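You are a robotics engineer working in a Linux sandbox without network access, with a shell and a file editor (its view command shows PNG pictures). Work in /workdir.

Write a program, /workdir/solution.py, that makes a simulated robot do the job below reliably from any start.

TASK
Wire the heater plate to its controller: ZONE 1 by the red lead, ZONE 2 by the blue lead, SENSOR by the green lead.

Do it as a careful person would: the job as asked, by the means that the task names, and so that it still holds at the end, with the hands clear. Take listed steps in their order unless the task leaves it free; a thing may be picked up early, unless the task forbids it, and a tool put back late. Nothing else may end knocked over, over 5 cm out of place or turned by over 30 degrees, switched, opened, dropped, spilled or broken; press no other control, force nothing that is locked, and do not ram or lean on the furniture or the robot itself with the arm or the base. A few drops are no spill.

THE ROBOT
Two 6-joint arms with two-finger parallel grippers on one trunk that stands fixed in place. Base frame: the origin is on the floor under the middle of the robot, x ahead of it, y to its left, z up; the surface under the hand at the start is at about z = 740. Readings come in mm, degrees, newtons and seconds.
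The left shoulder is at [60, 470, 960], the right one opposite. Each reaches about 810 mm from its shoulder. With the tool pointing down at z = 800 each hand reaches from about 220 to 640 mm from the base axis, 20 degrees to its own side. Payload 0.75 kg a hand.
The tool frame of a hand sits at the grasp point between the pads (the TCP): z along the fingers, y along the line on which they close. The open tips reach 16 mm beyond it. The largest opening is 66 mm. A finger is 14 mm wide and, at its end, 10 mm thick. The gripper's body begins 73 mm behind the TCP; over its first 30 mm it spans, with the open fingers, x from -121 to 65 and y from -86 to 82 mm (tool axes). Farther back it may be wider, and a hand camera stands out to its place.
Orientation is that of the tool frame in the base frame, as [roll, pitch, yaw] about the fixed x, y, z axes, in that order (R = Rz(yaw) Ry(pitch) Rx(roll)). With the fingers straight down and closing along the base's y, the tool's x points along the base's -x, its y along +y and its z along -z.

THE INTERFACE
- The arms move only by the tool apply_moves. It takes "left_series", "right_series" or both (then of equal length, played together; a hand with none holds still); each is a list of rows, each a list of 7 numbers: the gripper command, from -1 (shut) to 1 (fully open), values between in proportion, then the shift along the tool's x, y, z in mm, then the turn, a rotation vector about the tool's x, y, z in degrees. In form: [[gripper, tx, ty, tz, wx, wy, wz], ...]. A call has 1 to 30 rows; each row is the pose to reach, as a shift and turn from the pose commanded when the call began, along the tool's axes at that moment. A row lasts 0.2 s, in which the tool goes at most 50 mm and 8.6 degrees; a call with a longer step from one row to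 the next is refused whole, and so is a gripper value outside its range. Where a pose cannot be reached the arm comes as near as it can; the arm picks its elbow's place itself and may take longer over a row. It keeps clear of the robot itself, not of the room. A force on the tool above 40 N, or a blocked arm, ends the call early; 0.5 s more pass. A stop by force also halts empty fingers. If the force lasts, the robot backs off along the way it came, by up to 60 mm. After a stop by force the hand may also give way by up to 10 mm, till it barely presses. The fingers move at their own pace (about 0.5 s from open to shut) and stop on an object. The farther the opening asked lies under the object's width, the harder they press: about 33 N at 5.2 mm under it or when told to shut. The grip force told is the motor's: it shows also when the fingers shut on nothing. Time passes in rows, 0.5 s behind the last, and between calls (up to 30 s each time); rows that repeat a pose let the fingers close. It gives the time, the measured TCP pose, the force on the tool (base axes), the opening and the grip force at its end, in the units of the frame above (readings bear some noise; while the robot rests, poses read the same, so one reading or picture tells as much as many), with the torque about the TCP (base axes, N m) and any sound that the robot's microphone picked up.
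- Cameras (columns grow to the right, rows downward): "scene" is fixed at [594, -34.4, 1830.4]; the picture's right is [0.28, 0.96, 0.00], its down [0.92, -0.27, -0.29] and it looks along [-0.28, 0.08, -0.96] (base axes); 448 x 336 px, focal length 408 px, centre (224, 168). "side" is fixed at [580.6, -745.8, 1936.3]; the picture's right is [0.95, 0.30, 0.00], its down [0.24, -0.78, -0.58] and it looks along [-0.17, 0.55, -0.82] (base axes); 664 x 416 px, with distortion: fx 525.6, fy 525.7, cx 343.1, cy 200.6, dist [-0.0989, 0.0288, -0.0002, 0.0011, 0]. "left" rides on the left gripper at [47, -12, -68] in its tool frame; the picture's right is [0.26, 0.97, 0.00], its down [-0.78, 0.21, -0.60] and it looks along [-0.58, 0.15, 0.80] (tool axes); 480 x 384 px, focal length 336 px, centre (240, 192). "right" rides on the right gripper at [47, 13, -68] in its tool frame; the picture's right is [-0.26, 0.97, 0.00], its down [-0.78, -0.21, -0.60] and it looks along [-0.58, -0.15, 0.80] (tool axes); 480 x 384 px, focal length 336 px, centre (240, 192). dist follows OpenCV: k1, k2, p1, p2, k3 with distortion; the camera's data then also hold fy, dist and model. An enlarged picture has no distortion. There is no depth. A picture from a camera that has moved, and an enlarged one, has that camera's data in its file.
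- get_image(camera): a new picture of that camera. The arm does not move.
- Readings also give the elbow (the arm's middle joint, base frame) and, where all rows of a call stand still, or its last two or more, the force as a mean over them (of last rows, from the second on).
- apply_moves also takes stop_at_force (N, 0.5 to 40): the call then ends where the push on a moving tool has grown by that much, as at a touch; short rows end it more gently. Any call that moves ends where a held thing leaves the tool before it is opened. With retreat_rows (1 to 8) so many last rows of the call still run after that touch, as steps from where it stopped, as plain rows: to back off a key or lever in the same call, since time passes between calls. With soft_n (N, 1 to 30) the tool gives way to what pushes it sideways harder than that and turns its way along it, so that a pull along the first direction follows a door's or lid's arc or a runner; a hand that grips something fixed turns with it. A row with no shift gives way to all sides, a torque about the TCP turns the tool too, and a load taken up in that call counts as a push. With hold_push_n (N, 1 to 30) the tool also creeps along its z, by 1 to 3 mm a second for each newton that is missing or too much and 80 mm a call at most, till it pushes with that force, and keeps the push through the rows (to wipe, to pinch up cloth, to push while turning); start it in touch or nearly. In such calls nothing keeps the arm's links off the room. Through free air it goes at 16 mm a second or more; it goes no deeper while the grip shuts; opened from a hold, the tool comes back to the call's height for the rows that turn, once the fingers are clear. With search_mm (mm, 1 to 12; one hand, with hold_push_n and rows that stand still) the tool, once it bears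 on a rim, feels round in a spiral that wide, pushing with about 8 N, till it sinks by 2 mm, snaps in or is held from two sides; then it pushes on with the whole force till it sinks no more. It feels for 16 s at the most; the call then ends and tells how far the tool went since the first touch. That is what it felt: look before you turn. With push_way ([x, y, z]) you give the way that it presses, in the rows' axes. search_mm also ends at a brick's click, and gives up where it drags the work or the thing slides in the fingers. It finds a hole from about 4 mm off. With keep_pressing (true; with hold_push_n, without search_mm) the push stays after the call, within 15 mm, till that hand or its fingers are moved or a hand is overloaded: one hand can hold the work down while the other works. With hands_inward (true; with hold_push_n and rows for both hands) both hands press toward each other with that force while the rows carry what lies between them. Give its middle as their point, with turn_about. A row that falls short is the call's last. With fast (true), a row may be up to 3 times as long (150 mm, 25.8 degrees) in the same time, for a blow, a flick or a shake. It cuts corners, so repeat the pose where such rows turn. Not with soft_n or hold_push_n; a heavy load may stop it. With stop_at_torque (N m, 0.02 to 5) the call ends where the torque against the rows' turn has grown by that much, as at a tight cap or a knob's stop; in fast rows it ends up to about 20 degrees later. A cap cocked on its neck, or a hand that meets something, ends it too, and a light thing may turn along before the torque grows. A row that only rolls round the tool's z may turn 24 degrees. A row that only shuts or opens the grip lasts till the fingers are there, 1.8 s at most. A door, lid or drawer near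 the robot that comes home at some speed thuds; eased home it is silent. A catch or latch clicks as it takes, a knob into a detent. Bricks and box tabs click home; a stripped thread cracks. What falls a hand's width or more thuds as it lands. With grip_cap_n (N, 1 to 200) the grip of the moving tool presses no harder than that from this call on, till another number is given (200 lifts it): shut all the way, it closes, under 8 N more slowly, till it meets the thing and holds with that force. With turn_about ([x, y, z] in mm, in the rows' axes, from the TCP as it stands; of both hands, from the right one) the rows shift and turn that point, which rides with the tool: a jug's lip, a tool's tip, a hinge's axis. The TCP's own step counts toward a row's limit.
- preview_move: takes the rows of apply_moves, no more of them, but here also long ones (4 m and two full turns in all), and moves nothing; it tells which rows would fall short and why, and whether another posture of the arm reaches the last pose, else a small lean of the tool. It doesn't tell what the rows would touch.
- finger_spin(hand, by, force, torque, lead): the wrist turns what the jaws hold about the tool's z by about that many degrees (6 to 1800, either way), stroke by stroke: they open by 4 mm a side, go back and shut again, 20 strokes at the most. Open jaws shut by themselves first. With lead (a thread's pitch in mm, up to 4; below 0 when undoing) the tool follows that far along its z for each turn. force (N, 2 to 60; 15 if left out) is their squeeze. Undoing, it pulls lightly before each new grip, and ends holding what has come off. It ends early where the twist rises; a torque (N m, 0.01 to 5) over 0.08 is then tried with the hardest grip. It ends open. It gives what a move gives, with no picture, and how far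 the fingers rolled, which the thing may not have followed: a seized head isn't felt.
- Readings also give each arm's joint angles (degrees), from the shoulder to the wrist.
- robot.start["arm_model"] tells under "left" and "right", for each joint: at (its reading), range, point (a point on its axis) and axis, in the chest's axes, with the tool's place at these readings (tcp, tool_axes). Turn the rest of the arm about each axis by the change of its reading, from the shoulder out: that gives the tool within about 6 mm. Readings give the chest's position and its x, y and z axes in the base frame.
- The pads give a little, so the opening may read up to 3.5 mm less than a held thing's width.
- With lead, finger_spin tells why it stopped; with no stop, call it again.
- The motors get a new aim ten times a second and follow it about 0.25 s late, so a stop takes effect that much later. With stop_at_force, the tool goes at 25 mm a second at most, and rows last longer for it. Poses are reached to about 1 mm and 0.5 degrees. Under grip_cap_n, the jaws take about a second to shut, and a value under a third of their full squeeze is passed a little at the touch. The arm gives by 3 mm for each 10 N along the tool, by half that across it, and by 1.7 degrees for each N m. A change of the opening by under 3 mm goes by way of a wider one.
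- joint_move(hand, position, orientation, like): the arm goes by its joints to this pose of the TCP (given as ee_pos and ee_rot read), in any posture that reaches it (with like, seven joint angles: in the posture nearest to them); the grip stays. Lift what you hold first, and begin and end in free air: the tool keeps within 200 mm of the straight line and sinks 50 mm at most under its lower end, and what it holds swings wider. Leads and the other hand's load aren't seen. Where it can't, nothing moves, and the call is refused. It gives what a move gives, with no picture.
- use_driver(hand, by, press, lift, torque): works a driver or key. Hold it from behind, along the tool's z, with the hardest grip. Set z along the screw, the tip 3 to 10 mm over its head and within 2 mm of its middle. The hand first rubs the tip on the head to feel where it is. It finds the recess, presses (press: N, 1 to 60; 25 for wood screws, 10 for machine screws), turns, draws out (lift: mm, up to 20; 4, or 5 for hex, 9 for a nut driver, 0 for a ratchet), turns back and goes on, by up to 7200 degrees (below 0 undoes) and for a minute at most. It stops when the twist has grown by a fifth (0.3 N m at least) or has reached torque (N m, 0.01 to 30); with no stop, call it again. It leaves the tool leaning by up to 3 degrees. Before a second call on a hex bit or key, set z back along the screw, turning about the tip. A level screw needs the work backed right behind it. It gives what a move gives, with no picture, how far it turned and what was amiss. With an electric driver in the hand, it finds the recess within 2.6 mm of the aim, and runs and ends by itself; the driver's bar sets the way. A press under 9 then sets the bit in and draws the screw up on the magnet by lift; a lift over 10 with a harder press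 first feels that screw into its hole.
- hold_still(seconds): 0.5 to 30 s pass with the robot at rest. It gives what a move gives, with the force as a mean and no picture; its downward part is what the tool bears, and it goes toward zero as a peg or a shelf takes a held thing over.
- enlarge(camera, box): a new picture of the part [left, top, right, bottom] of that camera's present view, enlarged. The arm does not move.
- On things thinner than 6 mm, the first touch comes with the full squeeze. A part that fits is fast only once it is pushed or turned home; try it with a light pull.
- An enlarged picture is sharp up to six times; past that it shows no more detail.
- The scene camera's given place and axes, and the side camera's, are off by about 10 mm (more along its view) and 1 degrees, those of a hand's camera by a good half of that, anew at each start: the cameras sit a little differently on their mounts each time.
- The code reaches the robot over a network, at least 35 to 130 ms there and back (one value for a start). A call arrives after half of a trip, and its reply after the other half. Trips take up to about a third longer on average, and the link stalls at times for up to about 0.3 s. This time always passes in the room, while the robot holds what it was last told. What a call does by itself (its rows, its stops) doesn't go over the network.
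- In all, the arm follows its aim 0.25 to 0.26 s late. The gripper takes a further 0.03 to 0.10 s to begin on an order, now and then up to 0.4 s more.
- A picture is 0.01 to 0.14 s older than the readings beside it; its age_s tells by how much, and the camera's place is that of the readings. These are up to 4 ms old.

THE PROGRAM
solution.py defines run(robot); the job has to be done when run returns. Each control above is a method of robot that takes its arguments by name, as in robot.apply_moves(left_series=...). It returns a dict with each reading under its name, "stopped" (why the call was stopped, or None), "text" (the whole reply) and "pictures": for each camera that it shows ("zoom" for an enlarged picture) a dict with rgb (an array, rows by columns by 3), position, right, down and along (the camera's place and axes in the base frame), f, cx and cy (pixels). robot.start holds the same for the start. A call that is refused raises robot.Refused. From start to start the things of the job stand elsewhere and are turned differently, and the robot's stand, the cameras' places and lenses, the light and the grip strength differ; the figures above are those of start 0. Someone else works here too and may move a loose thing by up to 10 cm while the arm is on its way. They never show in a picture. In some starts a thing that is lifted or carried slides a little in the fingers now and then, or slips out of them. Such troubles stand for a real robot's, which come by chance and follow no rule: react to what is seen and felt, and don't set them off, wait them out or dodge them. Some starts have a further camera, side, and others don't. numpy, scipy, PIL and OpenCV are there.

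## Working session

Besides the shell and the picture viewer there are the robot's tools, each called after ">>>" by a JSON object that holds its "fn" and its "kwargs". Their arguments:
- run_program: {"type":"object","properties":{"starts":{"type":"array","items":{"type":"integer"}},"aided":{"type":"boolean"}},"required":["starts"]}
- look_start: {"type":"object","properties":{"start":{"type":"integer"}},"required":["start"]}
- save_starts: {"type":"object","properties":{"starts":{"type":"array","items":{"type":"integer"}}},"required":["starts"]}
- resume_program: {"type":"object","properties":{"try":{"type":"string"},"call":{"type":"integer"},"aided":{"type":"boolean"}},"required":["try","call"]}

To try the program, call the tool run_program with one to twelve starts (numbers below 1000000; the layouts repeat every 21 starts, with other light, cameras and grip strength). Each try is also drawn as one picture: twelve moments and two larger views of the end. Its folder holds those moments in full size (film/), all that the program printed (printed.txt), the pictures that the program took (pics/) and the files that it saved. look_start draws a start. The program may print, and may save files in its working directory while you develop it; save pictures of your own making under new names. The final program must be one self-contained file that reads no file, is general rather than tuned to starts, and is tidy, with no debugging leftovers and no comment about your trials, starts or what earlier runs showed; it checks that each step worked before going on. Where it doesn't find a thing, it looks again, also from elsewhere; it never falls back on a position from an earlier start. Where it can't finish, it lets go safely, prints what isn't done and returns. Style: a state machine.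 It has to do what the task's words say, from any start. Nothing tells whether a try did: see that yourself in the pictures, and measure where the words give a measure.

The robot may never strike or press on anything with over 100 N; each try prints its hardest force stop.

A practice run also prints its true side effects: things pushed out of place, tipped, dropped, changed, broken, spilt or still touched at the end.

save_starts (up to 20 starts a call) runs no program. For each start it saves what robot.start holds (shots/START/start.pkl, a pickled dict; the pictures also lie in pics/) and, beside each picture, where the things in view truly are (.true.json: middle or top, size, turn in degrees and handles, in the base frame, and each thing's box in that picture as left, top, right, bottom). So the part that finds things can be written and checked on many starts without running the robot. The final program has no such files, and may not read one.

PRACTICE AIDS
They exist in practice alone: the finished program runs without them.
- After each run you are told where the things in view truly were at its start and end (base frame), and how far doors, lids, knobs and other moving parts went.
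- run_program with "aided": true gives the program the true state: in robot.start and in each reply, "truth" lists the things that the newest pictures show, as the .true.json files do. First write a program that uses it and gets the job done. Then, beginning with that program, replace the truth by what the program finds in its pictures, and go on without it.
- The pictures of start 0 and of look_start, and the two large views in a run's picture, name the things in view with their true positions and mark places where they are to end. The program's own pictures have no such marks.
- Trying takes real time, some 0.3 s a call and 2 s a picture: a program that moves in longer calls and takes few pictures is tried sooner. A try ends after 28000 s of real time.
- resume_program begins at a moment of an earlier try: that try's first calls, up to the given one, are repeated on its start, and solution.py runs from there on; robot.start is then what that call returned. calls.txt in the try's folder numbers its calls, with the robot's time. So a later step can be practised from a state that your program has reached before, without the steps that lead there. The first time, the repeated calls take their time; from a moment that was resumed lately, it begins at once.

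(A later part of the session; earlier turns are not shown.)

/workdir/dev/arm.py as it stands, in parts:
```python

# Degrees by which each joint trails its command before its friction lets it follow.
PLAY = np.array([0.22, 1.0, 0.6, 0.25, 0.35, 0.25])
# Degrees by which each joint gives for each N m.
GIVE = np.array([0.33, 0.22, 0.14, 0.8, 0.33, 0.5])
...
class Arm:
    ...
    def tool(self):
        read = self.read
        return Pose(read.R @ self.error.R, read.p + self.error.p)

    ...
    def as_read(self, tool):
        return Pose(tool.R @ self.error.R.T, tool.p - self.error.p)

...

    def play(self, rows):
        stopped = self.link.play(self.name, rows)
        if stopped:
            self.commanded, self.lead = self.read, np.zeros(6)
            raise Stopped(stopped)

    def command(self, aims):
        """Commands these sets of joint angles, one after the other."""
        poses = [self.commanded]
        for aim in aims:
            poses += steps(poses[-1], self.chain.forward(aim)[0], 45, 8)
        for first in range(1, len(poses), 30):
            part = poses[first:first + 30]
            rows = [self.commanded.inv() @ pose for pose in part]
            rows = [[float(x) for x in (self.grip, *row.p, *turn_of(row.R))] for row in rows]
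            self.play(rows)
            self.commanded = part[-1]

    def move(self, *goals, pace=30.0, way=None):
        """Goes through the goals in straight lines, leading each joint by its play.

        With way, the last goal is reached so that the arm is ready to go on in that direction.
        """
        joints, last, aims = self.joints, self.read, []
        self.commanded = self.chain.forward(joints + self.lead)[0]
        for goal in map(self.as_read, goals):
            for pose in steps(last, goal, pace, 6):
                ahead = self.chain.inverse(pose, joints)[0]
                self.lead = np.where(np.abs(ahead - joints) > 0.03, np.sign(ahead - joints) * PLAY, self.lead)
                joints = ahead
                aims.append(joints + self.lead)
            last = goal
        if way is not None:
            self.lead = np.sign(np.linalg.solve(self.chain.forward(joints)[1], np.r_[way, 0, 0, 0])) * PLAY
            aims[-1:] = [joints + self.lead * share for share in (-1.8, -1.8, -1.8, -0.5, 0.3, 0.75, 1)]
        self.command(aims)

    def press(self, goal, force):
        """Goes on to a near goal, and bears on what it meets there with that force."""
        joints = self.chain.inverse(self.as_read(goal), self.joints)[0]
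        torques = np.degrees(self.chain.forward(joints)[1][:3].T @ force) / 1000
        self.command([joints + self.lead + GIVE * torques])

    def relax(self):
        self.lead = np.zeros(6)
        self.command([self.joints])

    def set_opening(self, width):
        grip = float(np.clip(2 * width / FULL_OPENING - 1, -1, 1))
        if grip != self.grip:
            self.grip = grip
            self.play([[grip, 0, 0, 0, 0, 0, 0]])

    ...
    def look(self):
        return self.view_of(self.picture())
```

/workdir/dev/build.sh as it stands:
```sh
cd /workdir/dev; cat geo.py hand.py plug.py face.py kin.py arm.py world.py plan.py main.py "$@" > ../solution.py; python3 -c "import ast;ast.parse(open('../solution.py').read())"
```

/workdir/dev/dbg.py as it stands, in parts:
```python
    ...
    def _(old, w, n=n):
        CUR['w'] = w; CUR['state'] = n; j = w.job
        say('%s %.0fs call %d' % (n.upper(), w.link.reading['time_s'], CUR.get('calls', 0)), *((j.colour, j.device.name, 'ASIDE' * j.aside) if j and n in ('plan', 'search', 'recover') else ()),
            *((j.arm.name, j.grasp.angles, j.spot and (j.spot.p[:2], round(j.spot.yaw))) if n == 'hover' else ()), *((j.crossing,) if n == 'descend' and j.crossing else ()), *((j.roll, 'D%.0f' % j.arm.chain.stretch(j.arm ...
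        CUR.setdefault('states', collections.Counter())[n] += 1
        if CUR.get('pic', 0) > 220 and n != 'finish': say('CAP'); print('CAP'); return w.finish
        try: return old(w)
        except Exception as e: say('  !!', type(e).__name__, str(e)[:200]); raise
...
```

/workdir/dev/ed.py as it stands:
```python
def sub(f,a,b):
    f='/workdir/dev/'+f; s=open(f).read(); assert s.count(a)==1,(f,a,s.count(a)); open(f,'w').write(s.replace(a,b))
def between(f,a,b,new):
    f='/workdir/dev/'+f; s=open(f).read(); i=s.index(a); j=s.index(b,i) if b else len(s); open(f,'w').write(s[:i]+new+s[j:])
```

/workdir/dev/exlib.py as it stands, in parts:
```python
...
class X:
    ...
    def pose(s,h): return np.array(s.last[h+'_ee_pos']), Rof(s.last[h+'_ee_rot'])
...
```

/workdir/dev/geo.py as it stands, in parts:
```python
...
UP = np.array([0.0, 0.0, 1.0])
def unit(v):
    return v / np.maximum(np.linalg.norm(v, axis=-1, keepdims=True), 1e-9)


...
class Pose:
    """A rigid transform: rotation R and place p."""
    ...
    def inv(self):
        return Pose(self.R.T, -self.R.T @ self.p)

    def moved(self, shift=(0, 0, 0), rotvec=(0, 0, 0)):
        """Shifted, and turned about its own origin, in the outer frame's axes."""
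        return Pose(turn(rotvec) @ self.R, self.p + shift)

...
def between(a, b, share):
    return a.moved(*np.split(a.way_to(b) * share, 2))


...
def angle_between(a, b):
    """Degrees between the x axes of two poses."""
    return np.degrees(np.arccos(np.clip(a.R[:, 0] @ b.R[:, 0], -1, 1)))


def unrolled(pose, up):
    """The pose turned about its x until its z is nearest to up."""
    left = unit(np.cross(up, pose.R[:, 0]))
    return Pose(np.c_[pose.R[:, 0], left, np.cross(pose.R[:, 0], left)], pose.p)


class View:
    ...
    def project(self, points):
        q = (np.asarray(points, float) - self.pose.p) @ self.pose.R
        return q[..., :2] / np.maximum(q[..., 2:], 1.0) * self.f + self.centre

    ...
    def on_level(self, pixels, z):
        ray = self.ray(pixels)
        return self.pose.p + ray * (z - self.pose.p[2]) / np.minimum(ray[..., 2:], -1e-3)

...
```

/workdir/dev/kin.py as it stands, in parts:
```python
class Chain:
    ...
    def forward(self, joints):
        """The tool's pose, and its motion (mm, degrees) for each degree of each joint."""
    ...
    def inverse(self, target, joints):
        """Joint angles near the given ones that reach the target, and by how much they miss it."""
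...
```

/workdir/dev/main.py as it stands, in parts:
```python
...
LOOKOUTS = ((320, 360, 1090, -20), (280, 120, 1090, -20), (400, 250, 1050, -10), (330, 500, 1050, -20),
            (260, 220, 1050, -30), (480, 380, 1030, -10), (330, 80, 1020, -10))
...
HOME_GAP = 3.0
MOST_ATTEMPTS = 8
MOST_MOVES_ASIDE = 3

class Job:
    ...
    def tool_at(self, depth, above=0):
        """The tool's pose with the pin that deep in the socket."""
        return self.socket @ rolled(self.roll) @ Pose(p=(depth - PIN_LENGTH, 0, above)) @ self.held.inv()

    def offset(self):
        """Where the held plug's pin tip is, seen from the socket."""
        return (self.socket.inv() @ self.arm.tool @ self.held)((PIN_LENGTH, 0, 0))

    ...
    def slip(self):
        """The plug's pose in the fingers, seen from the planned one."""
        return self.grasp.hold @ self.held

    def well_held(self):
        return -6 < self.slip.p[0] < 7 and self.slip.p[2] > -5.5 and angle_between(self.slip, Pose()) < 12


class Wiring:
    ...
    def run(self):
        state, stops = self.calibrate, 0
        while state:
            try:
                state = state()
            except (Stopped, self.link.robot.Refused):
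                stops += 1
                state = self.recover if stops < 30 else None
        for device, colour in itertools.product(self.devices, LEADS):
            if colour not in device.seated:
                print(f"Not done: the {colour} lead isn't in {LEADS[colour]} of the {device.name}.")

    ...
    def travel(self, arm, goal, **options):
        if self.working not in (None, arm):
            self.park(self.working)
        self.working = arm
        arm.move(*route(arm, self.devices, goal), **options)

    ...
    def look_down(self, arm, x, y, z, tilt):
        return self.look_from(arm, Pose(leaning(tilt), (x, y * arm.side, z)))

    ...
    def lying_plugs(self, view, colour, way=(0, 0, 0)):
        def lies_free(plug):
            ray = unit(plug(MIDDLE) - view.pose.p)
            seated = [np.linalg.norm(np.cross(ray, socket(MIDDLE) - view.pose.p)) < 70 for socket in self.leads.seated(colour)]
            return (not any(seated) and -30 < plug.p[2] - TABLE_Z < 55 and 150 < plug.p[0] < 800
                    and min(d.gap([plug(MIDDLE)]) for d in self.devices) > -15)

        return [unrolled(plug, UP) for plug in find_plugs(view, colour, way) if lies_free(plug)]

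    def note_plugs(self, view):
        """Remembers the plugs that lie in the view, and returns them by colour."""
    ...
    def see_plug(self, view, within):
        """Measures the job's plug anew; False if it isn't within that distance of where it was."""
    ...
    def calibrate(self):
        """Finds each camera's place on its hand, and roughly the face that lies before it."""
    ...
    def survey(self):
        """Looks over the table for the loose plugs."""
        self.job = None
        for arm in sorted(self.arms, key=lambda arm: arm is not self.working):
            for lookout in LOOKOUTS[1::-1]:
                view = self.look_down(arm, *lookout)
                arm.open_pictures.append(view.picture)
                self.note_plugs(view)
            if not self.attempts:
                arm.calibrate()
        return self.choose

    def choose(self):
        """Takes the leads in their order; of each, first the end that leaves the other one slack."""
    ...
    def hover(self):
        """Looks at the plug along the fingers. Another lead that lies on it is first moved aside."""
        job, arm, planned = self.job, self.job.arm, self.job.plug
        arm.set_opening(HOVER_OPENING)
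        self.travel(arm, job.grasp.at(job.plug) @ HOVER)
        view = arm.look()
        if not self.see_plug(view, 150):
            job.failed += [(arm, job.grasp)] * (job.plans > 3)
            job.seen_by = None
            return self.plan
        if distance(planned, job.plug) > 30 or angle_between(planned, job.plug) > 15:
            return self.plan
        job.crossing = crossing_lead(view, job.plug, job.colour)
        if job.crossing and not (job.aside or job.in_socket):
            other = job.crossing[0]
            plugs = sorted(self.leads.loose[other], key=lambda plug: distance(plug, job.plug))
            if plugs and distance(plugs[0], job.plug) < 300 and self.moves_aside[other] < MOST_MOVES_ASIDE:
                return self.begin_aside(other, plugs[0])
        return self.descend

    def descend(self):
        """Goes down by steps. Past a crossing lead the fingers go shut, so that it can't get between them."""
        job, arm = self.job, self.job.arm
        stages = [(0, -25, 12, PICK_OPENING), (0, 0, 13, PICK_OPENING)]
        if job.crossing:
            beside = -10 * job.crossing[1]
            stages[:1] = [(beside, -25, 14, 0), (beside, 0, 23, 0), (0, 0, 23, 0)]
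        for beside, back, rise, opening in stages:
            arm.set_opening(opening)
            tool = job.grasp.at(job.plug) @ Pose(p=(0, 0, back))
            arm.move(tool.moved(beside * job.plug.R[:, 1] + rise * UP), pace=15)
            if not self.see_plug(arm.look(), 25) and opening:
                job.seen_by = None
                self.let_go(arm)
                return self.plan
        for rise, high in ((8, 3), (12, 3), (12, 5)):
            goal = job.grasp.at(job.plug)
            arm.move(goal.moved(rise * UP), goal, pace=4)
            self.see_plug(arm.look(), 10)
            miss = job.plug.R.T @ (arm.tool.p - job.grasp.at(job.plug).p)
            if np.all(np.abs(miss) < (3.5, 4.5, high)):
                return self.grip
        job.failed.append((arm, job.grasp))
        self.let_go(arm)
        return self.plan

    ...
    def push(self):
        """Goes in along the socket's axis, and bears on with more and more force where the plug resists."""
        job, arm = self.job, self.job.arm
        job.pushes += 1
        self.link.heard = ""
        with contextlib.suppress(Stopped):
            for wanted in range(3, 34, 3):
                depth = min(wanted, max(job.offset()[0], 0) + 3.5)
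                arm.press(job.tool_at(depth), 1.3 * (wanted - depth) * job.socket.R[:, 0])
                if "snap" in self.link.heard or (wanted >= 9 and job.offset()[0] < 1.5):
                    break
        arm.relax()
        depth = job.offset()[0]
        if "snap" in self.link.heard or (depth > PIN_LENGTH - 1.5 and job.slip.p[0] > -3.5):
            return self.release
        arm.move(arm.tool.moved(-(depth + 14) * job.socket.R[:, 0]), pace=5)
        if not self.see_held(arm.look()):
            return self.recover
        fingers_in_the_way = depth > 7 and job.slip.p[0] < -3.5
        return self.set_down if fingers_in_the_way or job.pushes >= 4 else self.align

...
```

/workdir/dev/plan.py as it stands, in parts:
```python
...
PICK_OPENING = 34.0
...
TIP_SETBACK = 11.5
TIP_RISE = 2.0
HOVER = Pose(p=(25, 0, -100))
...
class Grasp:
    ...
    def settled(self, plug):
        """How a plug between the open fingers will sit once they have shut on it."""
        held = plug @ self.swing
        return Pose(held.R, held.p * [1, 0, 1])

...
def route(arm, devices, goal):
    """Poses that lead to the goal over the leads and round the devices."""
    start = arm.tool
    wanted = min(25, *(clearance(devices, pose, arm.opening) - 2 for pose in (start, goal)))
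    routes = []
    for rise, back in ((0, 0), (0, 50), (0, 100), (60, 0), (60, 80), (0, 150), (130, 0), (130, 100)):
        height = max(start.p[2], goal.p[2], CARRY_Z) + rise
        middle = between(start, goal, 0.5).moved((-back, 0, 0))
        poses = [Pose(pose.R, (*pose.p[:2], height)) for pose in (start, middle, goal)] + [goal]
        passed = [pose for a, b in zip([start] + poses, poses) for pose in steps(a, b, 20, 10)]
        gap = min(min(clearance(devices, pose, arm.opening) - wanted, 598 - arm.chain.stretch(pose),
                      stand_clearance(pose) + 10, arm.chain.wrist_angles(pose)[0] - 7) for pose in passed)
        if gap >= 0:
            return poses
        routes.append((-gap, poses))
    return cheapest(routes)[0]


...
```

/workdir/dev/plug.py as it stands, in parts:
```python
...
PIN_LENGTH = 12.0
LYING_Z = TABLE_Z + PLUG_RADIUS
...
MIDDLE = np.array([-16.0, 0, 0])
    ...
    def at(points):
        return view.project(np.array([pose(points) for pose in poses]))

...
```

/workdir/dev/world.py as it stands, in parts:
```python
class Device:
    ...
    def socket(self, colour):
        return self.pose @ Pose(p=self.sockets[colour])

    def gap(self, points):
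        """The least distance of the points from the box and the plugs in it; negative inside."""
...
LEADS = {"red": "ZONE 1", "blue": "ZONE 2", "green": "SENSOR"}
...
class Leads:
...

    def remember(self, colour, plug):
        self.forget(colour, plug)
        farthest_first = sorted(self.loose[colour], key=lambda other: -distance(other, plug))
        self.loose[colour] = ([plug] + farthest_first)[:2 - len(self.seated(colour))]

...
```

```bash
cd /workdir/dev; mkdir -p bak2; cp geo.py hand.py plug.py face.py kin.py arm.py world.py plan.py main.py dbg.py bak2/; python3 - <<'E'
from ed import *
# play
sub('arm.py','''# Degrees by which each joint trails its command before its friction lets it follow.
PLAY = np.array([0.22, 1.0, 0.6, 0.25, 0.35, 0.25])
''','''# Degrees by which each joint trails its command before its friction lets it follow, and more for each m of reach.
PLAY = np.array([0.18, 0.56, 0.2, 0.16, 0.27, 0.16])
PLAY_BY_REACH = np.array([0, 1.28, 0.55, 0, 0, 0])
''')
sub('arm.py','''    def play(self, rows):
        stopped''','''    def halfway(self, goal):
        """The pose halfway to the goal, turned the way round that doesn't wind the wrist up."""
        middle, joints = between(self.tool, goal, 0.5), self.chain.inverse(self.as_read(goal), self.chain.rest)[0]
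        if abs(joints[-1] - self.joints[-1]) < 120:
            return middle
        return Pose(self.chain.forward((self.joints + joints) / 2)[0].R, middle.p)

    def send(self, rows):
        stopped''')
sub('arm.py','''            self.play(rows)
''','''            self.send(rows)
''')
sub('arm.py','''self.play([[grip''','''self.send([[grip''')
sub('arm.py','''                ahead = self.chain.inverse(pose, joints)[0]
                self.lead = np.where(np.abs(ahead - joints) > 0.03, np.sign(ahead - joints) * PLAY, self.lead)
''','''                ahead = self.chain.inverse(pose, joints)[0]
                play = PLAY + PLAY_BY_REACH * np.linalg.norm((pose.p - self.chain.shoulder)[:2]) / 1000
                self.lead = play * np.sign(np.where(np.abs(ahead - joints) > 0.03, ahead - joints, self.lead))
''')
sub('arm.py','''            self.lead = np.sign(np.linalg.solve(self.chain.forward(joints)[1], np.r_[way, 0, 0, 0])) * PLAY
            aims[-1:] = [joints + self.lead * share for share in (-1.8, -1.8, -1.8, -0.5, 0.3, 0.75, 1)]
''','''            self.lead = play * np.sign(np.linalg.solve(self.chain.forward(joints)[1], np.r_[way, 0, 0, 0]))
            behind = -self.lead - np.sign(self.lead) * RUN_UP
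            aims[-1:] = [joints + behind + (self.lead - behind) * share for share in (0, 0, 0, 0.45, 0.75, 0.9, 1)]
''')
sub('arm.py','''# Degrees by which each joint gives''','''# Degrees from which each joint comes up to a goal that it is to go on from.
RUN_UP = np.array([0.2, 0.7, 0.55, 0.25, 0.3, 0.25])
# Degrees by which each joint gives''')
sub('plan.py','''    start = arm.tool
    wanted''','''    start, halfway = arm.tool, arm.halfway(goal)
    wanted''')
sub('plan.py','''        middle = between(start, goal, 0.5).moved((-back, 0, 0))
''','''        middle = halfway.moved((-back, 0, 0))
''')
sub('plan.py','TIP_RISE = 2.0','TIP_RISE = 2.5')
sub('main.py','self.slip.p[2] > -5.5','self.slip.p[2] > -5')
# height filter
between('main.py','''        def lies_free(plug):''','''        return [unrolled(plug, UP) for plug in find_plugs''','''        def lies_free(plug):
            place = view.on_level(view.project(plug(MIDDLE)), LYING_Z)
            ray = unit(place - view.pose.p)
            seated = [np.linalg.norm(np.cross(ray, socket(MIDDLE) - place)) < 70 for socket in self.leads.seated(colour)]
            return (not any(seated) and -20 - 0.12 * view.depth(place) < plug.p[2] - LYING_Z < 45
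                    and 150 < place[0] < 800 and min(d.gap([place]) for d in self.devices) > -15)

''')
# survey
between('main.py','''        for arm in sorted(self.arms, key=lambda arm: arm is not self.working):
            for lookout''','''        return self.choose

    def choose''','''        for lookouts in (LOOKOUTS[1::-1], LOOKOUTS[2:4]):
            for arm in sorted(self.arms, key=lambda arm: arm is not self.working):
                for lookout in lookouts:
                    view = self.look_down(arm, *lookout)
                    arm.open_pictures.append(view.picture)
                    self.note_plugs(view)
                if not self.attempts:
                    arm.calibrate()
            if self.leads.all_known():
                break
''')
sub('world.py','''    def remember(self''','''    def all_known(self):
        return all(len(self.loose[colour] + self.seated(colour)) == 2 for colour in LEADS)

    def remember(self''')
# hover safety
sub('main.py','''        self.travel(arm, job.grasp.at(job.plug) @ HOVER)
        view = arm.look()
        if not self.see_plug(view, 150):
''','''        self.travel(arm, job.grasp.at(planned) @ HOVER)
        view = arm.look()
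        if angle_between(arm.tool, job.grasp.at(planned)) > 20 or not self.see_plug(view, 150):
''')
# grip
sub('main.py','''        job, arm = self.job, self.job.arm
        job.held = job.grasp.settled(arm.tool.inv() @ job.plug)
        arm.set_opening(0)
        self.leads.remember(job.colour, job.plug)
''','''        """Shuts the fingers, a little higher if their tips catch on the table, and lifts the plug."""
        job, arm = self.job, self.job.arm
        self.leads.remember(job.colour, job.plug)
        try:
            arm.set_opening(0)
        except Stopped:
            arm.set_opening(PICK_OPENING)
            arm.move(arm.tool.moved(8 * UP), job.grasp.at(job.plug).moved(2.5 * UP), pace=4)
            arm.set_opening(0)
        job.held = job.grasp.settled(arm.tool.inv() @ job.plug)
''')
# push
between('main.py','''        with contextlib.suppress(Stopped):
            for wanted''','''        arm.move(arm.tool.moved(-(depth + 14)''','''        wanted, steer = 3, np.zeros(2)
        with contextlib.suppress(Stopped):
            for step in itertools.count():
                depth = min(wanted, max(job.offset()[0], 0) + 3.5)
                goal = job.tool_at(depth).moved(job.socket.R[:, 1:] @ steer)
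                arm.press(goal, 1.3 * (wanted - depth) * job.socket.R[:, 0])
                on_rim = job.offset()[0] < 2
                if "snap" in self.link.heard or wanted > 30 or (on_rim and step > 4):
                    break
                steer = np.clip(steer - 0.7 * job.offset()[1:], -6, 6)
                wanted = 6 if on_rim else wanted + 3
        arm.relax()
        depth = job.offset()[0]
        if "snap" in self.link.heard or (job.pushes > 2 and depth > PIN_LENGTH - 1 and job.slip.p[0] > -3.5):
            return self.release
''')
sub('main.py','''"""Goes in along the socket's axis, and bears on with more and more force where the plug resists."""''','''"""Steers the pin along the socket's axis, with more and more force once it is in, till it snaps home."""''')
E
sed -n '/def grip/,/def set_down/p;/def push/,/def release/p' main.py; sh build.sh dbg.py
```

```text
    def grip(self):
        """Shuts the fingers, a little higher if their tips catch on the table, and lifts the plug."""
        job, arm = self.job, self.job.arm
        self.leads.remember(job.colour, job.plug)
        try:
            arm.set_opening(0)
        except Stopped:
            arm.set_opening(PICK_OPENING)
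            arm.move(arm.tool.moved(8 * UP), job.grasp.at(job.plug).moved(2.5 * UP), pace=4)
            arm.set_opening(0)
        job.held = job.grasp.settled(arm.tool.inv() @ job.plug)
        if not HELD_WIDTH[0] < arm.opening < HELD_WIDTH[1]:
            return self.recover
        arm.move(arm.tool.moved(-35 * job.socket.R[:, 0] if job.in_socket else 45 * UP), pace=12)
        job.in_socket = False
        if not self.see_held(arm.look()):
            return self.recover
        self.leads.forget(job.colour, job.plug)
        return self.carry if job.well_held() and not job.spot else self.set_down

    def set_down(self):
    def push(self):
        """Steers the pin along the socket's axis, with more and more force once it is in, till it snaps home."""
        job, arm = self.job, self.job.arm
        job.pushes += 1
        self.link.heard = ""
        wanted, steer = 3, np.zeros(2)
        with contextlib.suppress(Stopped):
            for step in itertools.count():
                depth = min(wanted, max(job.offset()[0], 0) + 3.5)
                goal = job.tool_at(depth).moved(job.socket.R[:, 1:] @ steer)
                arm.press(goal, 1.3 * (wanted - depth) * job.socket.R[:, 0])
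                on_rim = job.offset()[0] < 2
                if "snap" in self.link.heard or wanted > 30 or (on_rim and step > 4):
                    break
                steer = np.clip(steer - 0.7 * job.offset()[1:], -6, 6)
                wanted = 6 if on_rim else wanted + 3
        arm.relax()
        depth = job.offset()[0]
        if "snap" in self.link.heard or (job.pushes > 2 and depth > PIN_LENGTH - 1 and job.slip.p[0] > -3.5):
            return self.release
        arm.move(arm.tool.moved(-(depth + 14) * job.socket.R[:, 0]), pace=5)
        if not self.see_held(arm.look()):
            return self.recover
        fingers_in_the_way = depth > 7 and job.slip.p[0] < -3.5
        return self.set_down if fingers_in_the_way or job.pushes >= 4 else self.align

    def release(self):
```

```bash
cd /workdir/dev; sed -i 's/^MOST_ATTEMPTS = 8/MOST_ATTEMPTS = 12/; s/stops < 30/stops < MOST_STOPS/; s/^MOST_MOVES_ASIDE = 3/MOST_MOVES_ASIDE = 3\nMOST_STOPS = 50/' main.py; sed -i 's/> 220 and/> 300 and/' dbg.py; sh build.sh dbg.py; df -h /workdir | tail -1; du -sh ../runs
```

```text
/dev/vda        252G  4.3G   77G   6% /
2.7G	../runs
```

>>> {"fn": "run_program", "kwargs": {"starts": [9,19,11,25,38,36,21,22,23,24,26,27], "aided": true}}

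```text
start 9: the program ran to its end; ended at 386 s after 300 calls; force stops 1, the hardest at 47 N; side effects: none; picture: runs/019_start9/film.png
truly, at the start (base frame, mm): red lead middle [449.0, -63.0, 745.0]; red plug middle [452.0, 217.0, 749.0], turned -31.0 degrees; red plug middle [533.0, -321.0, 749.0], turned -131.0 degrees; blue lead middle [337.0, -50.0, 744.0]; blue plug middle [377.0, 223.0, 749.0], turned -40.0 degrees; blue plug middle [377.0, -323.0, 749.0], turned -140.0 degrees; green lead middle [234.0, -28.0, 744.0]; green plug middle [267.0, 245.0, 749.0], turned -39.0 degrees; green plug middle [279.0, -300.0, 749.0], turned -139.0 degrees; heat controller middle [585.0, 116.0, 805.0], turned -80.0 degrees; heater plate middle [578.0, -148.0, 781.0], turned -92.0 degrees
truly, at the end (base frame, mm): red lead middle [347.0, -34.0, 764.0]; red plug middle [485.0, 161.0, 785.0], turned -80.0 degrees; red plug middle [448.0, -206.0, 785.0], turned -91.0 degrees; blue lead middle [328.0, 9.0, 764.0]; blue plug middle [495.0, 100.0, 785.0], turned -80.0 degrees; blue plug middle [454.0, -82.0, 785.0], turned -91.0 degrees; green lead middle [332.0, -44.0, 768.0]; green plug middle [506.0, 39.0, 785.0], turned -80.0 degrees; green plug middle [451.0, -144.0, 785.0], turned -91.0 degrees; heater plate middle [578.0, -148.0, 781.0], turned -92.0 degrees; heat controller middle [585.0, 116.0, 805.0], turned -80.0 degrees
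pics 93 {'hover': 7, 'grip': 7, 'set_down': 1, 'push': 7, 'inspect': 1}

start 19: the program ran to its end; ended at 550 s after 396 calls; force stops 0; side effects: none; picture: runs/019_start19/film.png
truly, at the start (base frame, mm): red lead middle [369.0, 151.0, 744.0]; red plug middle [383.0, 426.0, 749.0], turned -35.0 degrees; red plug middle [434.0, -117.0, 749.0], turned -135.0 degrees; blue lead middle [337.0, 50.0, 744.0]; blue plug middle [377.0, 323.0, 749.0], turned -40.0 degrees; blue plug middle [377.0, -223.0, 749.0], turned -140.0 degrees; green lead middle [226.0, 82.0, 744.0]; green plug middle [272.0, 354.0, 749.0], turned -41.0 degrees; green plug middle [259.0, -191.0, 749.0], turned -141.0 degrees; heat controller middle [610.0, 244.0, 805.0], turned -90.0 degrees; heater plate middle [651.0, -97.0, 781.0], turned -107.0 degrees
truly, at the end (base frame, mm): red lead middle [412.0, 102.0, 760.0]; red plug middle [517.0, 305.0, 785.0], turned -88.0 degrees; red plug middle [513.0, -120.0, 785.0], turned -106.0 degrees; blue lead middle [392.0, 119.0, 762.0]; blue plug middle [519.0, 243.0, 785.0], turned -90.0 degrees; blue plug middle [549.0, -2.0, 784.0], turned -105.0 degrees; green lead middle [382.0, 68.0, 763.0]; green plug middle [519.0, 181.0, 785.0], turned -90.0 degrees; green plug middle [530.0, -61.0, 785.0], turned -106.0 degrees; heat controller middle [610.0, 244.0, 805.0], turned -90.0 degrees
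pics 125 {'hover': 11, 'grip': 11, 'set_down': 4, 'push': 6, 'recover': 1, 'inspect': 1}

start 11: the program ran to its end; ended at 378 s after 296 calls; force stops 1, the hardest at 40 N; side effects: none; picture: runs/019_start11/film.png
truly, at the start (base frame, mm): red lead middle [439.0, 131.0, 743.0]; red plug middle [464.0, 403.0, 749.0], turned -42.0 degrees; red plug middle [446.0, -143.0, 749.0], turned -142.0 degrees; blue lead middle [387.0, 50.0, 744.0]; blue plug middle [427.0, 323.0, 750.0], turned -40.0 degrees; blue plug middle [427.0, -223.0, 749.0], turned -140.0 degrees; green lead middle [305.0, 96.0, 744.0]; green plug middle [346.0, 368.0, 749.0], turned -40.0 degrees; green plug middle [342.0, -177.0, 749.0], turned -140.0 degrees; heat controller middle [626.0, 238.0, 805.0], turned -83.0 degrees
truly, at the end (base frame, mm): red lead middle [483.0, 54.0, 761.0]; red plug middle [528.0, 289.0, 784.0], turned -83.0 degrees; red plug middle [621.0, -148.0, 785.0], turned -93.0 degrees; blue lead middle [445.0, 74.0, 764.0]; blue plug middle [535.0, 227.0, 786.0], turned -82.0 degrees; blue plug middle [627.0, -24.0, 785.0], turned -93.0 degrees; green lead middle [445.0, 17.0, 763.0]; green plug middle [542.0, 165.0, 784.0], turned -83.0 degrees; green plug middle [623.0, -86.0, 785.0], turned -93.0 degrees; heat controller middle [626.0, 238.0, 805.0], turned -83.0 degrees
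pics 95 {'hover': 7, 'grip': 7, 'push': 7, 'recover': 2, 'inspect': 1}

start 25: the program ran to its end; ended at 397 s after 284 calls; force stops 0; side effects: none; picture: runs/019_start25/film.png
truly, at the start (base frame, mm): red lead middle [412.0, 12.0, 744.0]; red plug middle [446.0, 285.0, 750.0], turned -39.0 degrees; red plug middle [458.0, -260.0, 749.0], turned -139.0 degrees; blue lead middle [437.0, 86.0, 744.0]; blue plug middle [439.0, 362.0, 749.0], turned -32.0 degrees; blue plug middle [513.0, -179.0, 749.0], turned -132.0 degrees; green lead middle [260.0, 25.0, 744.0]; green plug middle [299.0, 298.0, 749.0], turned -40.0 degrees; green plug middle [299.0, -248.0, 749.0], turned -140.0 degrees; heat controller middle [580.0, 190.0, 805.0], turned -82.0 degrees; heater plate middle [695.0, -114.0, 781.0], turned -79.0 degrees
truly, at the end (base frame, mm): red lead middle [448.0, 6.0, 762.0]; red plug middle [480.0, 238.0, 784.0], turned -80.0 degrees; red plug middle [582.0, -198.0, 785.0], turned -80.0 degrees; blue lead middle [418.0, -7.0, 766.0]; blue plug middle [489.0, 178.0, 784.0], turned -82.0 degrees; blue plug middle [559.0, -76.0, 785.0], turned -79.0 degrees; green lead middle [398.0, -41.0, 762.0]; green plug middle [498.0, 116.0, 784.0], turned -82.0 degrees; green plug middle [571.0, -137.0, 785.0], turned -80.0 degrees; heat controller middle [580.0, 190.0, 805.0], turned -82.0 degrees
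pics 91 {'hover': 7, 'grip': 7, 'set_down': 1, 'push': 6, 'inspect': 1}

start 38: the program ran to its end; ended at 479 s after 338 calls; force stops 0; side effects: none; picture: runs/019_start38/film.png
truly, at the start (base frame, mm): red lead middle [354.0, 174.0, 744.0]; red plug middle [346.0, 449.0, 749.0], turned -30.0 degrees; red plug middle [439.0, -89.0, 749.0], turned -130.0 degrees; blue lead middle [434.0, -75.0, 747.0]; blue plug middle [434.0, 202.0, 749.0], turned -31.0 degrees; blue plug middle [523.0, -336.0, 749.0], turned -131.0 degrees; green lead middle [292.0, 77.0, 744.0]; green plug middle [364.0, 343.0, 750.0], turned -47.0 degrees; green plug middle [298.0, -198.0, 749.0], turned -147.0 degrees; heater plate middle [603.0, -70.0, 781.0], turned -90.0 degrees; heat controller middle [616.0, 195.0, 805.0], turned -93.0 degrees
truly, at the end (base frame, mm): red lead middle [397.0, 76.0, 760.0]; red plug middle [527.0, 261.0, 785.0], turned -93.0 degrees; red plug middle [477.0, -131.0, 785.0], turned -90.0 degrees; blue lead middle [357.0, 116.0, 770.0]; blue plug middle [524.0, 199.0, 785.0], turned 86.0 degrees; blue plug middle [476.0, -8.0, 785.0], turned -88.0 degrees; green lead middle [355.0, 45.0, 764.0]; green plug middle [522.0, 137.0, 785.0], turned -93.0 degrees; green plug middle [476.0, -69.0, 785.0], turned -89.0 degrees; heat controller middle [616.0, 195.0, 805.0], turned -93.0 degrees
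pics 105 {'hover': 9, 'grip': 9, 'set_down': 3, 'push': 6, 'inspect': 1}

start 36: the program ran to its end; ended at 565 s after 413 calls; force stops 0; side effects: none; picture: runs/019_start36/film.png
truly, at the start (base frame, mm): red lead middle [502.0, 73.0, 744.0]; red plug middle [542.0, 346.0, 749.0], turned -40.0 degrees; red plug middle [541.0, -200.0, 749.0], turned -140.0 degrees; blue lead middle [387.0, 0.0, 744.0]; blue plug middle [427.0, 273.0, 749.0], turned -40.0 degrees; blue plug middle [427.0, -273.0, 749.0], turned -140.0 degrees; green lead middle [289.0, 26.0, 744.0]; green plug middle [323.0, 300.0, 749.0], turned -39.0 degrees; green plug middle [333.0, -246.0, 749.0], turned -139.0 degrees; heat controller middle [634.0, 177.0, 805.0], turned -107.0 degrees; heater plate middle [707.0, -85.0, 781.0], turned -94.0 degrees
truly, at the end (base frame, mm): red lead middle [469.0, 75.0, 760.0]; red plug middle [564.0, 263.0, 785.0], turned -106.0 degrees; red plug middle [576.0, -138.0, 784.0], turned -93.0 degrees; blue lead middle [424.0, 98.0, 765.0]; blue plug middle [547.0, 203.0, 785.0], turned -107.0 degrees; blue plug middle [586.0, -14.0, 785.0], turned -95.0 degrees; green lead middle [415.0, 38.0, 762.0]; green plug middle [528.0, 144.0, 785.0], turned -106.0 degrees; green plug middle [581.0, -76.0, 785.0], turned -94.0 degrees; heat controller middle [634.0, 177.0, 805.0], turned -107.0 degrees
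pics 132 {'hover': 12, 'grip': 10, 'set_down': 2, 'push': 8, 'recover': 4, 'inspect': 1}

start 21: the program ran to its end; ended at 500 s after 353 calls; force stops 0; side effects: none; picture: runs/019_start21/film.png
truly, at the start (base frame, mm): red lead middle [464.0, 121.0, 744.0]; red plug middle [530.0, 389.0, 749.0], turned -46.0 degrees; red plug middle [475.0, -154.0, 749.0], turned -146.0 degrees; blue lead middle [299.0, 73.0, 744.0]; blue plug middle [342.0, 346.0, 749.0], turned -41.0 degrees; blue plug middle [335.0, -200.0, 749.0], turned -141.0 degrees; green lead middle [353.0, -79.0, 748.0]; green plug middle [435.0, 186.0, 749.0], turned -48.0 degrees; green plug middle [358.0, -354.0, 749.0], turned -148.0 degrees; heat controller middle [583.0, 199.0, 805.0], turned -78.0 degrees
truly, at the end (base frame, mm): red lead middle [410.0, 31.0, 760.0]; red plug middle [481.0, 240.0, 785.0], turned -78.0 degrees; red plug middle [560.0, -152.0, 785.0], turned -93.0 degrees; blue lead middle [389.0, 47.0, 762.0]; blue plug middle [494.0, 180.0, 784.0], turned -78.0 degrees; blue plug middle [566.0, -29.0, 785.0], turned -92.0 degrees; green lead middle [394.0, -18.0, 765.0]; green plug middle [508.0, 119.0, 785.0], turned -77.0 degrees; green plug middle [563.0, -91.0, 785.0], turned -92.0 degrees; heat controller middle [583.0, 199.0, 805.0], turned -78.0 degrees
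pics 114 {'hover': 9, 'grip': 9, 'set_down': 3, 'push': 6, 'inspect': 1}

start 22: the program ran to its end; ended at 487 s after 327 calls; force stops 0; side effects: none; picture: runs/019_start22/film.png
truly, at the start (base frame, mm): red lead middle [510.0, 40.0, 744.0]; red plug middle [591.0, 303.0, 749.0], turned -49.0 degrees; red plug middle [506.0, -236.0, 749.0], turned -149.0 degrees; blue lead middle [328.0, 44.0, 744.0]; blue plug middle [399.0, 310.0, 749.0], turned -47.0 degrees; blue plug middle [335.0, -232.0, 749.0], turned -147.0 degrees; green lead middle [237.0, -39.0, 744.0]; green plug middle [270.0, 235.0, 749.0], turned -39.0 degrees; green plug middle [282.0, -311.0, 749.0], turned -139.0 degrees; heat controller middle [630.0, 124.0, 805.0], turned -94.0 degrees
truly, at the end (base frame, mm): red lead middle [501.0, -21.0, 752.0]; red plug middle [570.0, 245.0, 749.0], turned -43.0 degrees; red plug middle [563.0, -257.0, 785.0], turned -103.0 degrees; blue lead middle [427.0, -4.0, 764.0]; blue plug middle [539.0, 131.0, 785.0], turned -94.0 degrees; blue plug middle [591.0, -136.0, 785.0], turned -103.0 degrees; green lead middle [418.0, -62.0, 762.0]; green plug middle [534.0, 69.0, 785.0], turned -94.0 degrees; green plug middle [578.0, -196.0, 784.0], turned -103.0 degrees
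Not done: the red lead isn't in ZONE 1 of the controller.
pics 112 {'search': 11, 'hover': 12, 'grip': 6, 'set_down': 1, 'push': 5, 'inspect': 1}

start 23: the program ran to its end; ended at 348 s after 254 calls; force stops 1, the hardest at 45 N; side effects: none; picture: runs/019_start23/film.png
truly, at the start (base frame, mm): red lead middle [427.0, -19.0, 744.0]; red plug middle [453.0, 256.0, 749.0], turned -37.0 degrees; red plug middle [479.0, -290.0, 749.0], turned -137.0 degrees; blue lead middle [337.0, 50.0, 744.0]; blue plug middle [376.0, 323.0, 749.0], turned -40.0 degrees; blue plug middle [377.0, -223.0, 749.0], turned -140.0 degrees; green lead middle [248.0, 80.0, 744.0]; green plug middle [285.0, 353.0, 749.0], turned -39.0 degrees; green plug middle [290.0, -192.0, 749.0], turned -139.0 degrees; heat controller middle [634.0, 228.0, 805.0], turned -85.0 degrees; heater plate middle [583.0, -44.0, 781.0], turned -86.0 degrees
truly, at the end (base frame, mm): red lead middle [394.0, 85.0, 760.0]; red plug middle [538.0, 283.0, 785.0], turned -85.0 degrees; red plug middle [460.0, -114.0, 784.0], turned -87.0 degrees; blue lead middle [356.0, 123.0, 764.0]; blue plug middle [543.0, 221.0, 785.0], turned -85.0 degrees; blue plug middle [453.0, 10.0, 784.0], turned -85.0 degrees; green lead middle [360.0, 66.0, 769.0]; green plug middle [548.0, 159.0, 785.0], turned -86.0 degrees; green plug middle [456.0, -52.0, 785.0], turned -86.0 degrees; heat controller middle [634.0, 228.0, 805.0], turned -85.0 degrees
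pics 78 {'search': 1, 'hover': 6, 'grip': 6, 'push': 6, 'inspect': 1}

start 24: the program ran to its end; ended at 432 s after 317 calls; force stops 0; side effects: none; picture: runs/019_start24/film.png
truly, at the start (base frame, mm): red lead middle [428.0, 109.0, 744.0]; red plug middle [454.0, 383.0, 749.0], turned -37.0 degrees; red plug middle [480.0, -162.0, 749.0], turned -137.0 degrees; blue lead middle [383.0, 18.0, 744.0]; blue plug middle [458.0, 282.0, 750.0], turned -48.0 degrees; blue plug middle [385.0, -258.0, 749.0], turned -148.0 degrees; green lead middle [252.0, 23.0, 744.0]; green plug middle [262.0, 299.0, 749.0], turned -34.0 degrees; green plug middle [319.0, -244.0, 749.0], turned -134.0 degrees; heater plate middle [660.0, -44.0, 781.0], turned -76.0 degrees
truly, at the end (base frame, mm): red lead middle [440.0, 67.0, 763.0]; red plug middle [505.0, 302.0, 785.0], turned -76.0 degrees; red plug middle [551.0, -134.0, 784.0], turned -77.0 degrees; blue lead middle [383.0, 91.0, 764.0]; blue plug middle [519.0, 243.0, 785.0], turned -78.0 degrees; blue plug middle [523.0, -14.0, 785.0], turned -76.0 degrees; green lead middle [397.0, 30.0, 767.0]; green plug middle [533.0, 183.0, 785.0], turned -78.0 degrees; green plug middle [537.0, -74.0, 784.0], turned -75.0 degrees; heat controller middle [608.0, 263.0, 805.0], turned -77.0 degrees
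pics 103 {'hover': 10, 'grip': 8, 'set_down': 2, 'push': 6, 'inspect': 1}

start 26: the program ran to its end; ended at 443 s after 316 calls; force stops 1, the hardest at 40 N; side effects: none; picture: runs/019_start26/film.png
truly, at the start (base frame, mm): red lead middle [307.0, 210.0, 744.0]; red plug middle [287.0, 485.0, 749.0], turned -28.0 degrees; red plug middle [404.0, -48.0, 749.0], turned -128.0 degrees; blue lead middle [393.0, 0.0, 744.0]; blue plug middle [466.0, 266.0, 749.0], turned -47.0 degrees; blue plug middle [398.0, -275.0, 749.0], turned -147.0 degrees; green lead middle [258.0, 117.0, 744.0]; green plug middle [317.0, 386.0, 750.0], turned -44.0 degrees; green plug middle [279.0, -158.0, 749.0], turned -144.0 degrees; heat controller middle [629.0, 289.0, 805.0], turned -71.0 degrees
truly, at the end (base frame, mm): red lead middle [415.0, 123.0, 758.0]; red plug middle [521.0, 317.0, 784.0], turned -70.0 degrees; red plug middle [545.0, -65.0, 784.0], turned -119.0 degrees; blue lead middle [434.0, 144.0, 762.0]; blue plug middle [543.0, 259.0, 785.0], turned -71.0 degrees; blue plug middle [606.0, 43.0, 785.0], turned -119.0 degrees; green lead middle [418.0, 161.0, 758.0]; green plug middle [225.0, 293.0, 749.0], turned 7.0 degrees; green plug middle [576.0, -10.0, 785.0], turned -123.0 degrees; heat controller middle [629.0, 289.0, 805.0], turned -71.0 degrees
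Not done: the green lead isn't in SENSOR of the controller.
pics 108 {'search': 12, 'hover': 8, 'grip': 6, 'set_down': 1, 'push': 6, 'recover': 1, 'inspect': 1}

start 27: the program ran to its end; ended at 421 s after 328 calls; force stops 0; side effects: none; picture: runs/019_start27/film.png
truly, at the start (base frame, mm): red lead middle [412.0, 169.0, 744.0]; red plug middle [455.0, 442.0, 749.0], turned -41.0 degrees; red plug middle [448.0, -104.0, 749.0], turned -141.0 degrees; blue lead middle [370.0, 37.0, 744.0]; blue plug middle [442.0, 302.0, 750.0], turned -47.0 degrees; blue plug middle [376.0, -239.0, 749.0], turned -147.0 degrees; green lead middle [265.0, 124.0, 744.0]; green plug middle [320.0, 394.0, 749.0], turned -43.0 degrees; green plug middle [289.0, -151.0, 749.0], turned -143.0 degrees; heat controller middle [606.0, 273.0, 805.0], turned -114.0 degrees
truly, at the end (base frame, mm): red lead middle [454.0, 152.0, 771.0]; red plug middle [547.0, 365.0, 785.0], turned -111.0 degrees; red plug middle [504.0, -79.0, 785.0], turned -83.0 degrees; blue lead middle [373.0, 190.0, 764.0]; blue plug middle [523.0, 310.0, 785.0], turned -114.0 degrees; blue plug middle [485.0, 42.0, 785.0], turned -80.0 degrees; green lead middle [365.0, 130.0, 765.0]; green plug middle [497.0, 253.0, 785.0], turned -114.0 degrees; green plug middle [495.0, -18.0, 785.0], turned -82.0 degrees; heat controller middle [606.0, 273.0, 805.0], turned -114.0 degrees
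pics 102 {'hover': 8, 'grip': 8, 'set_down': 1, 'push': 6, 'recover': 2, 'inspect': 1}
```

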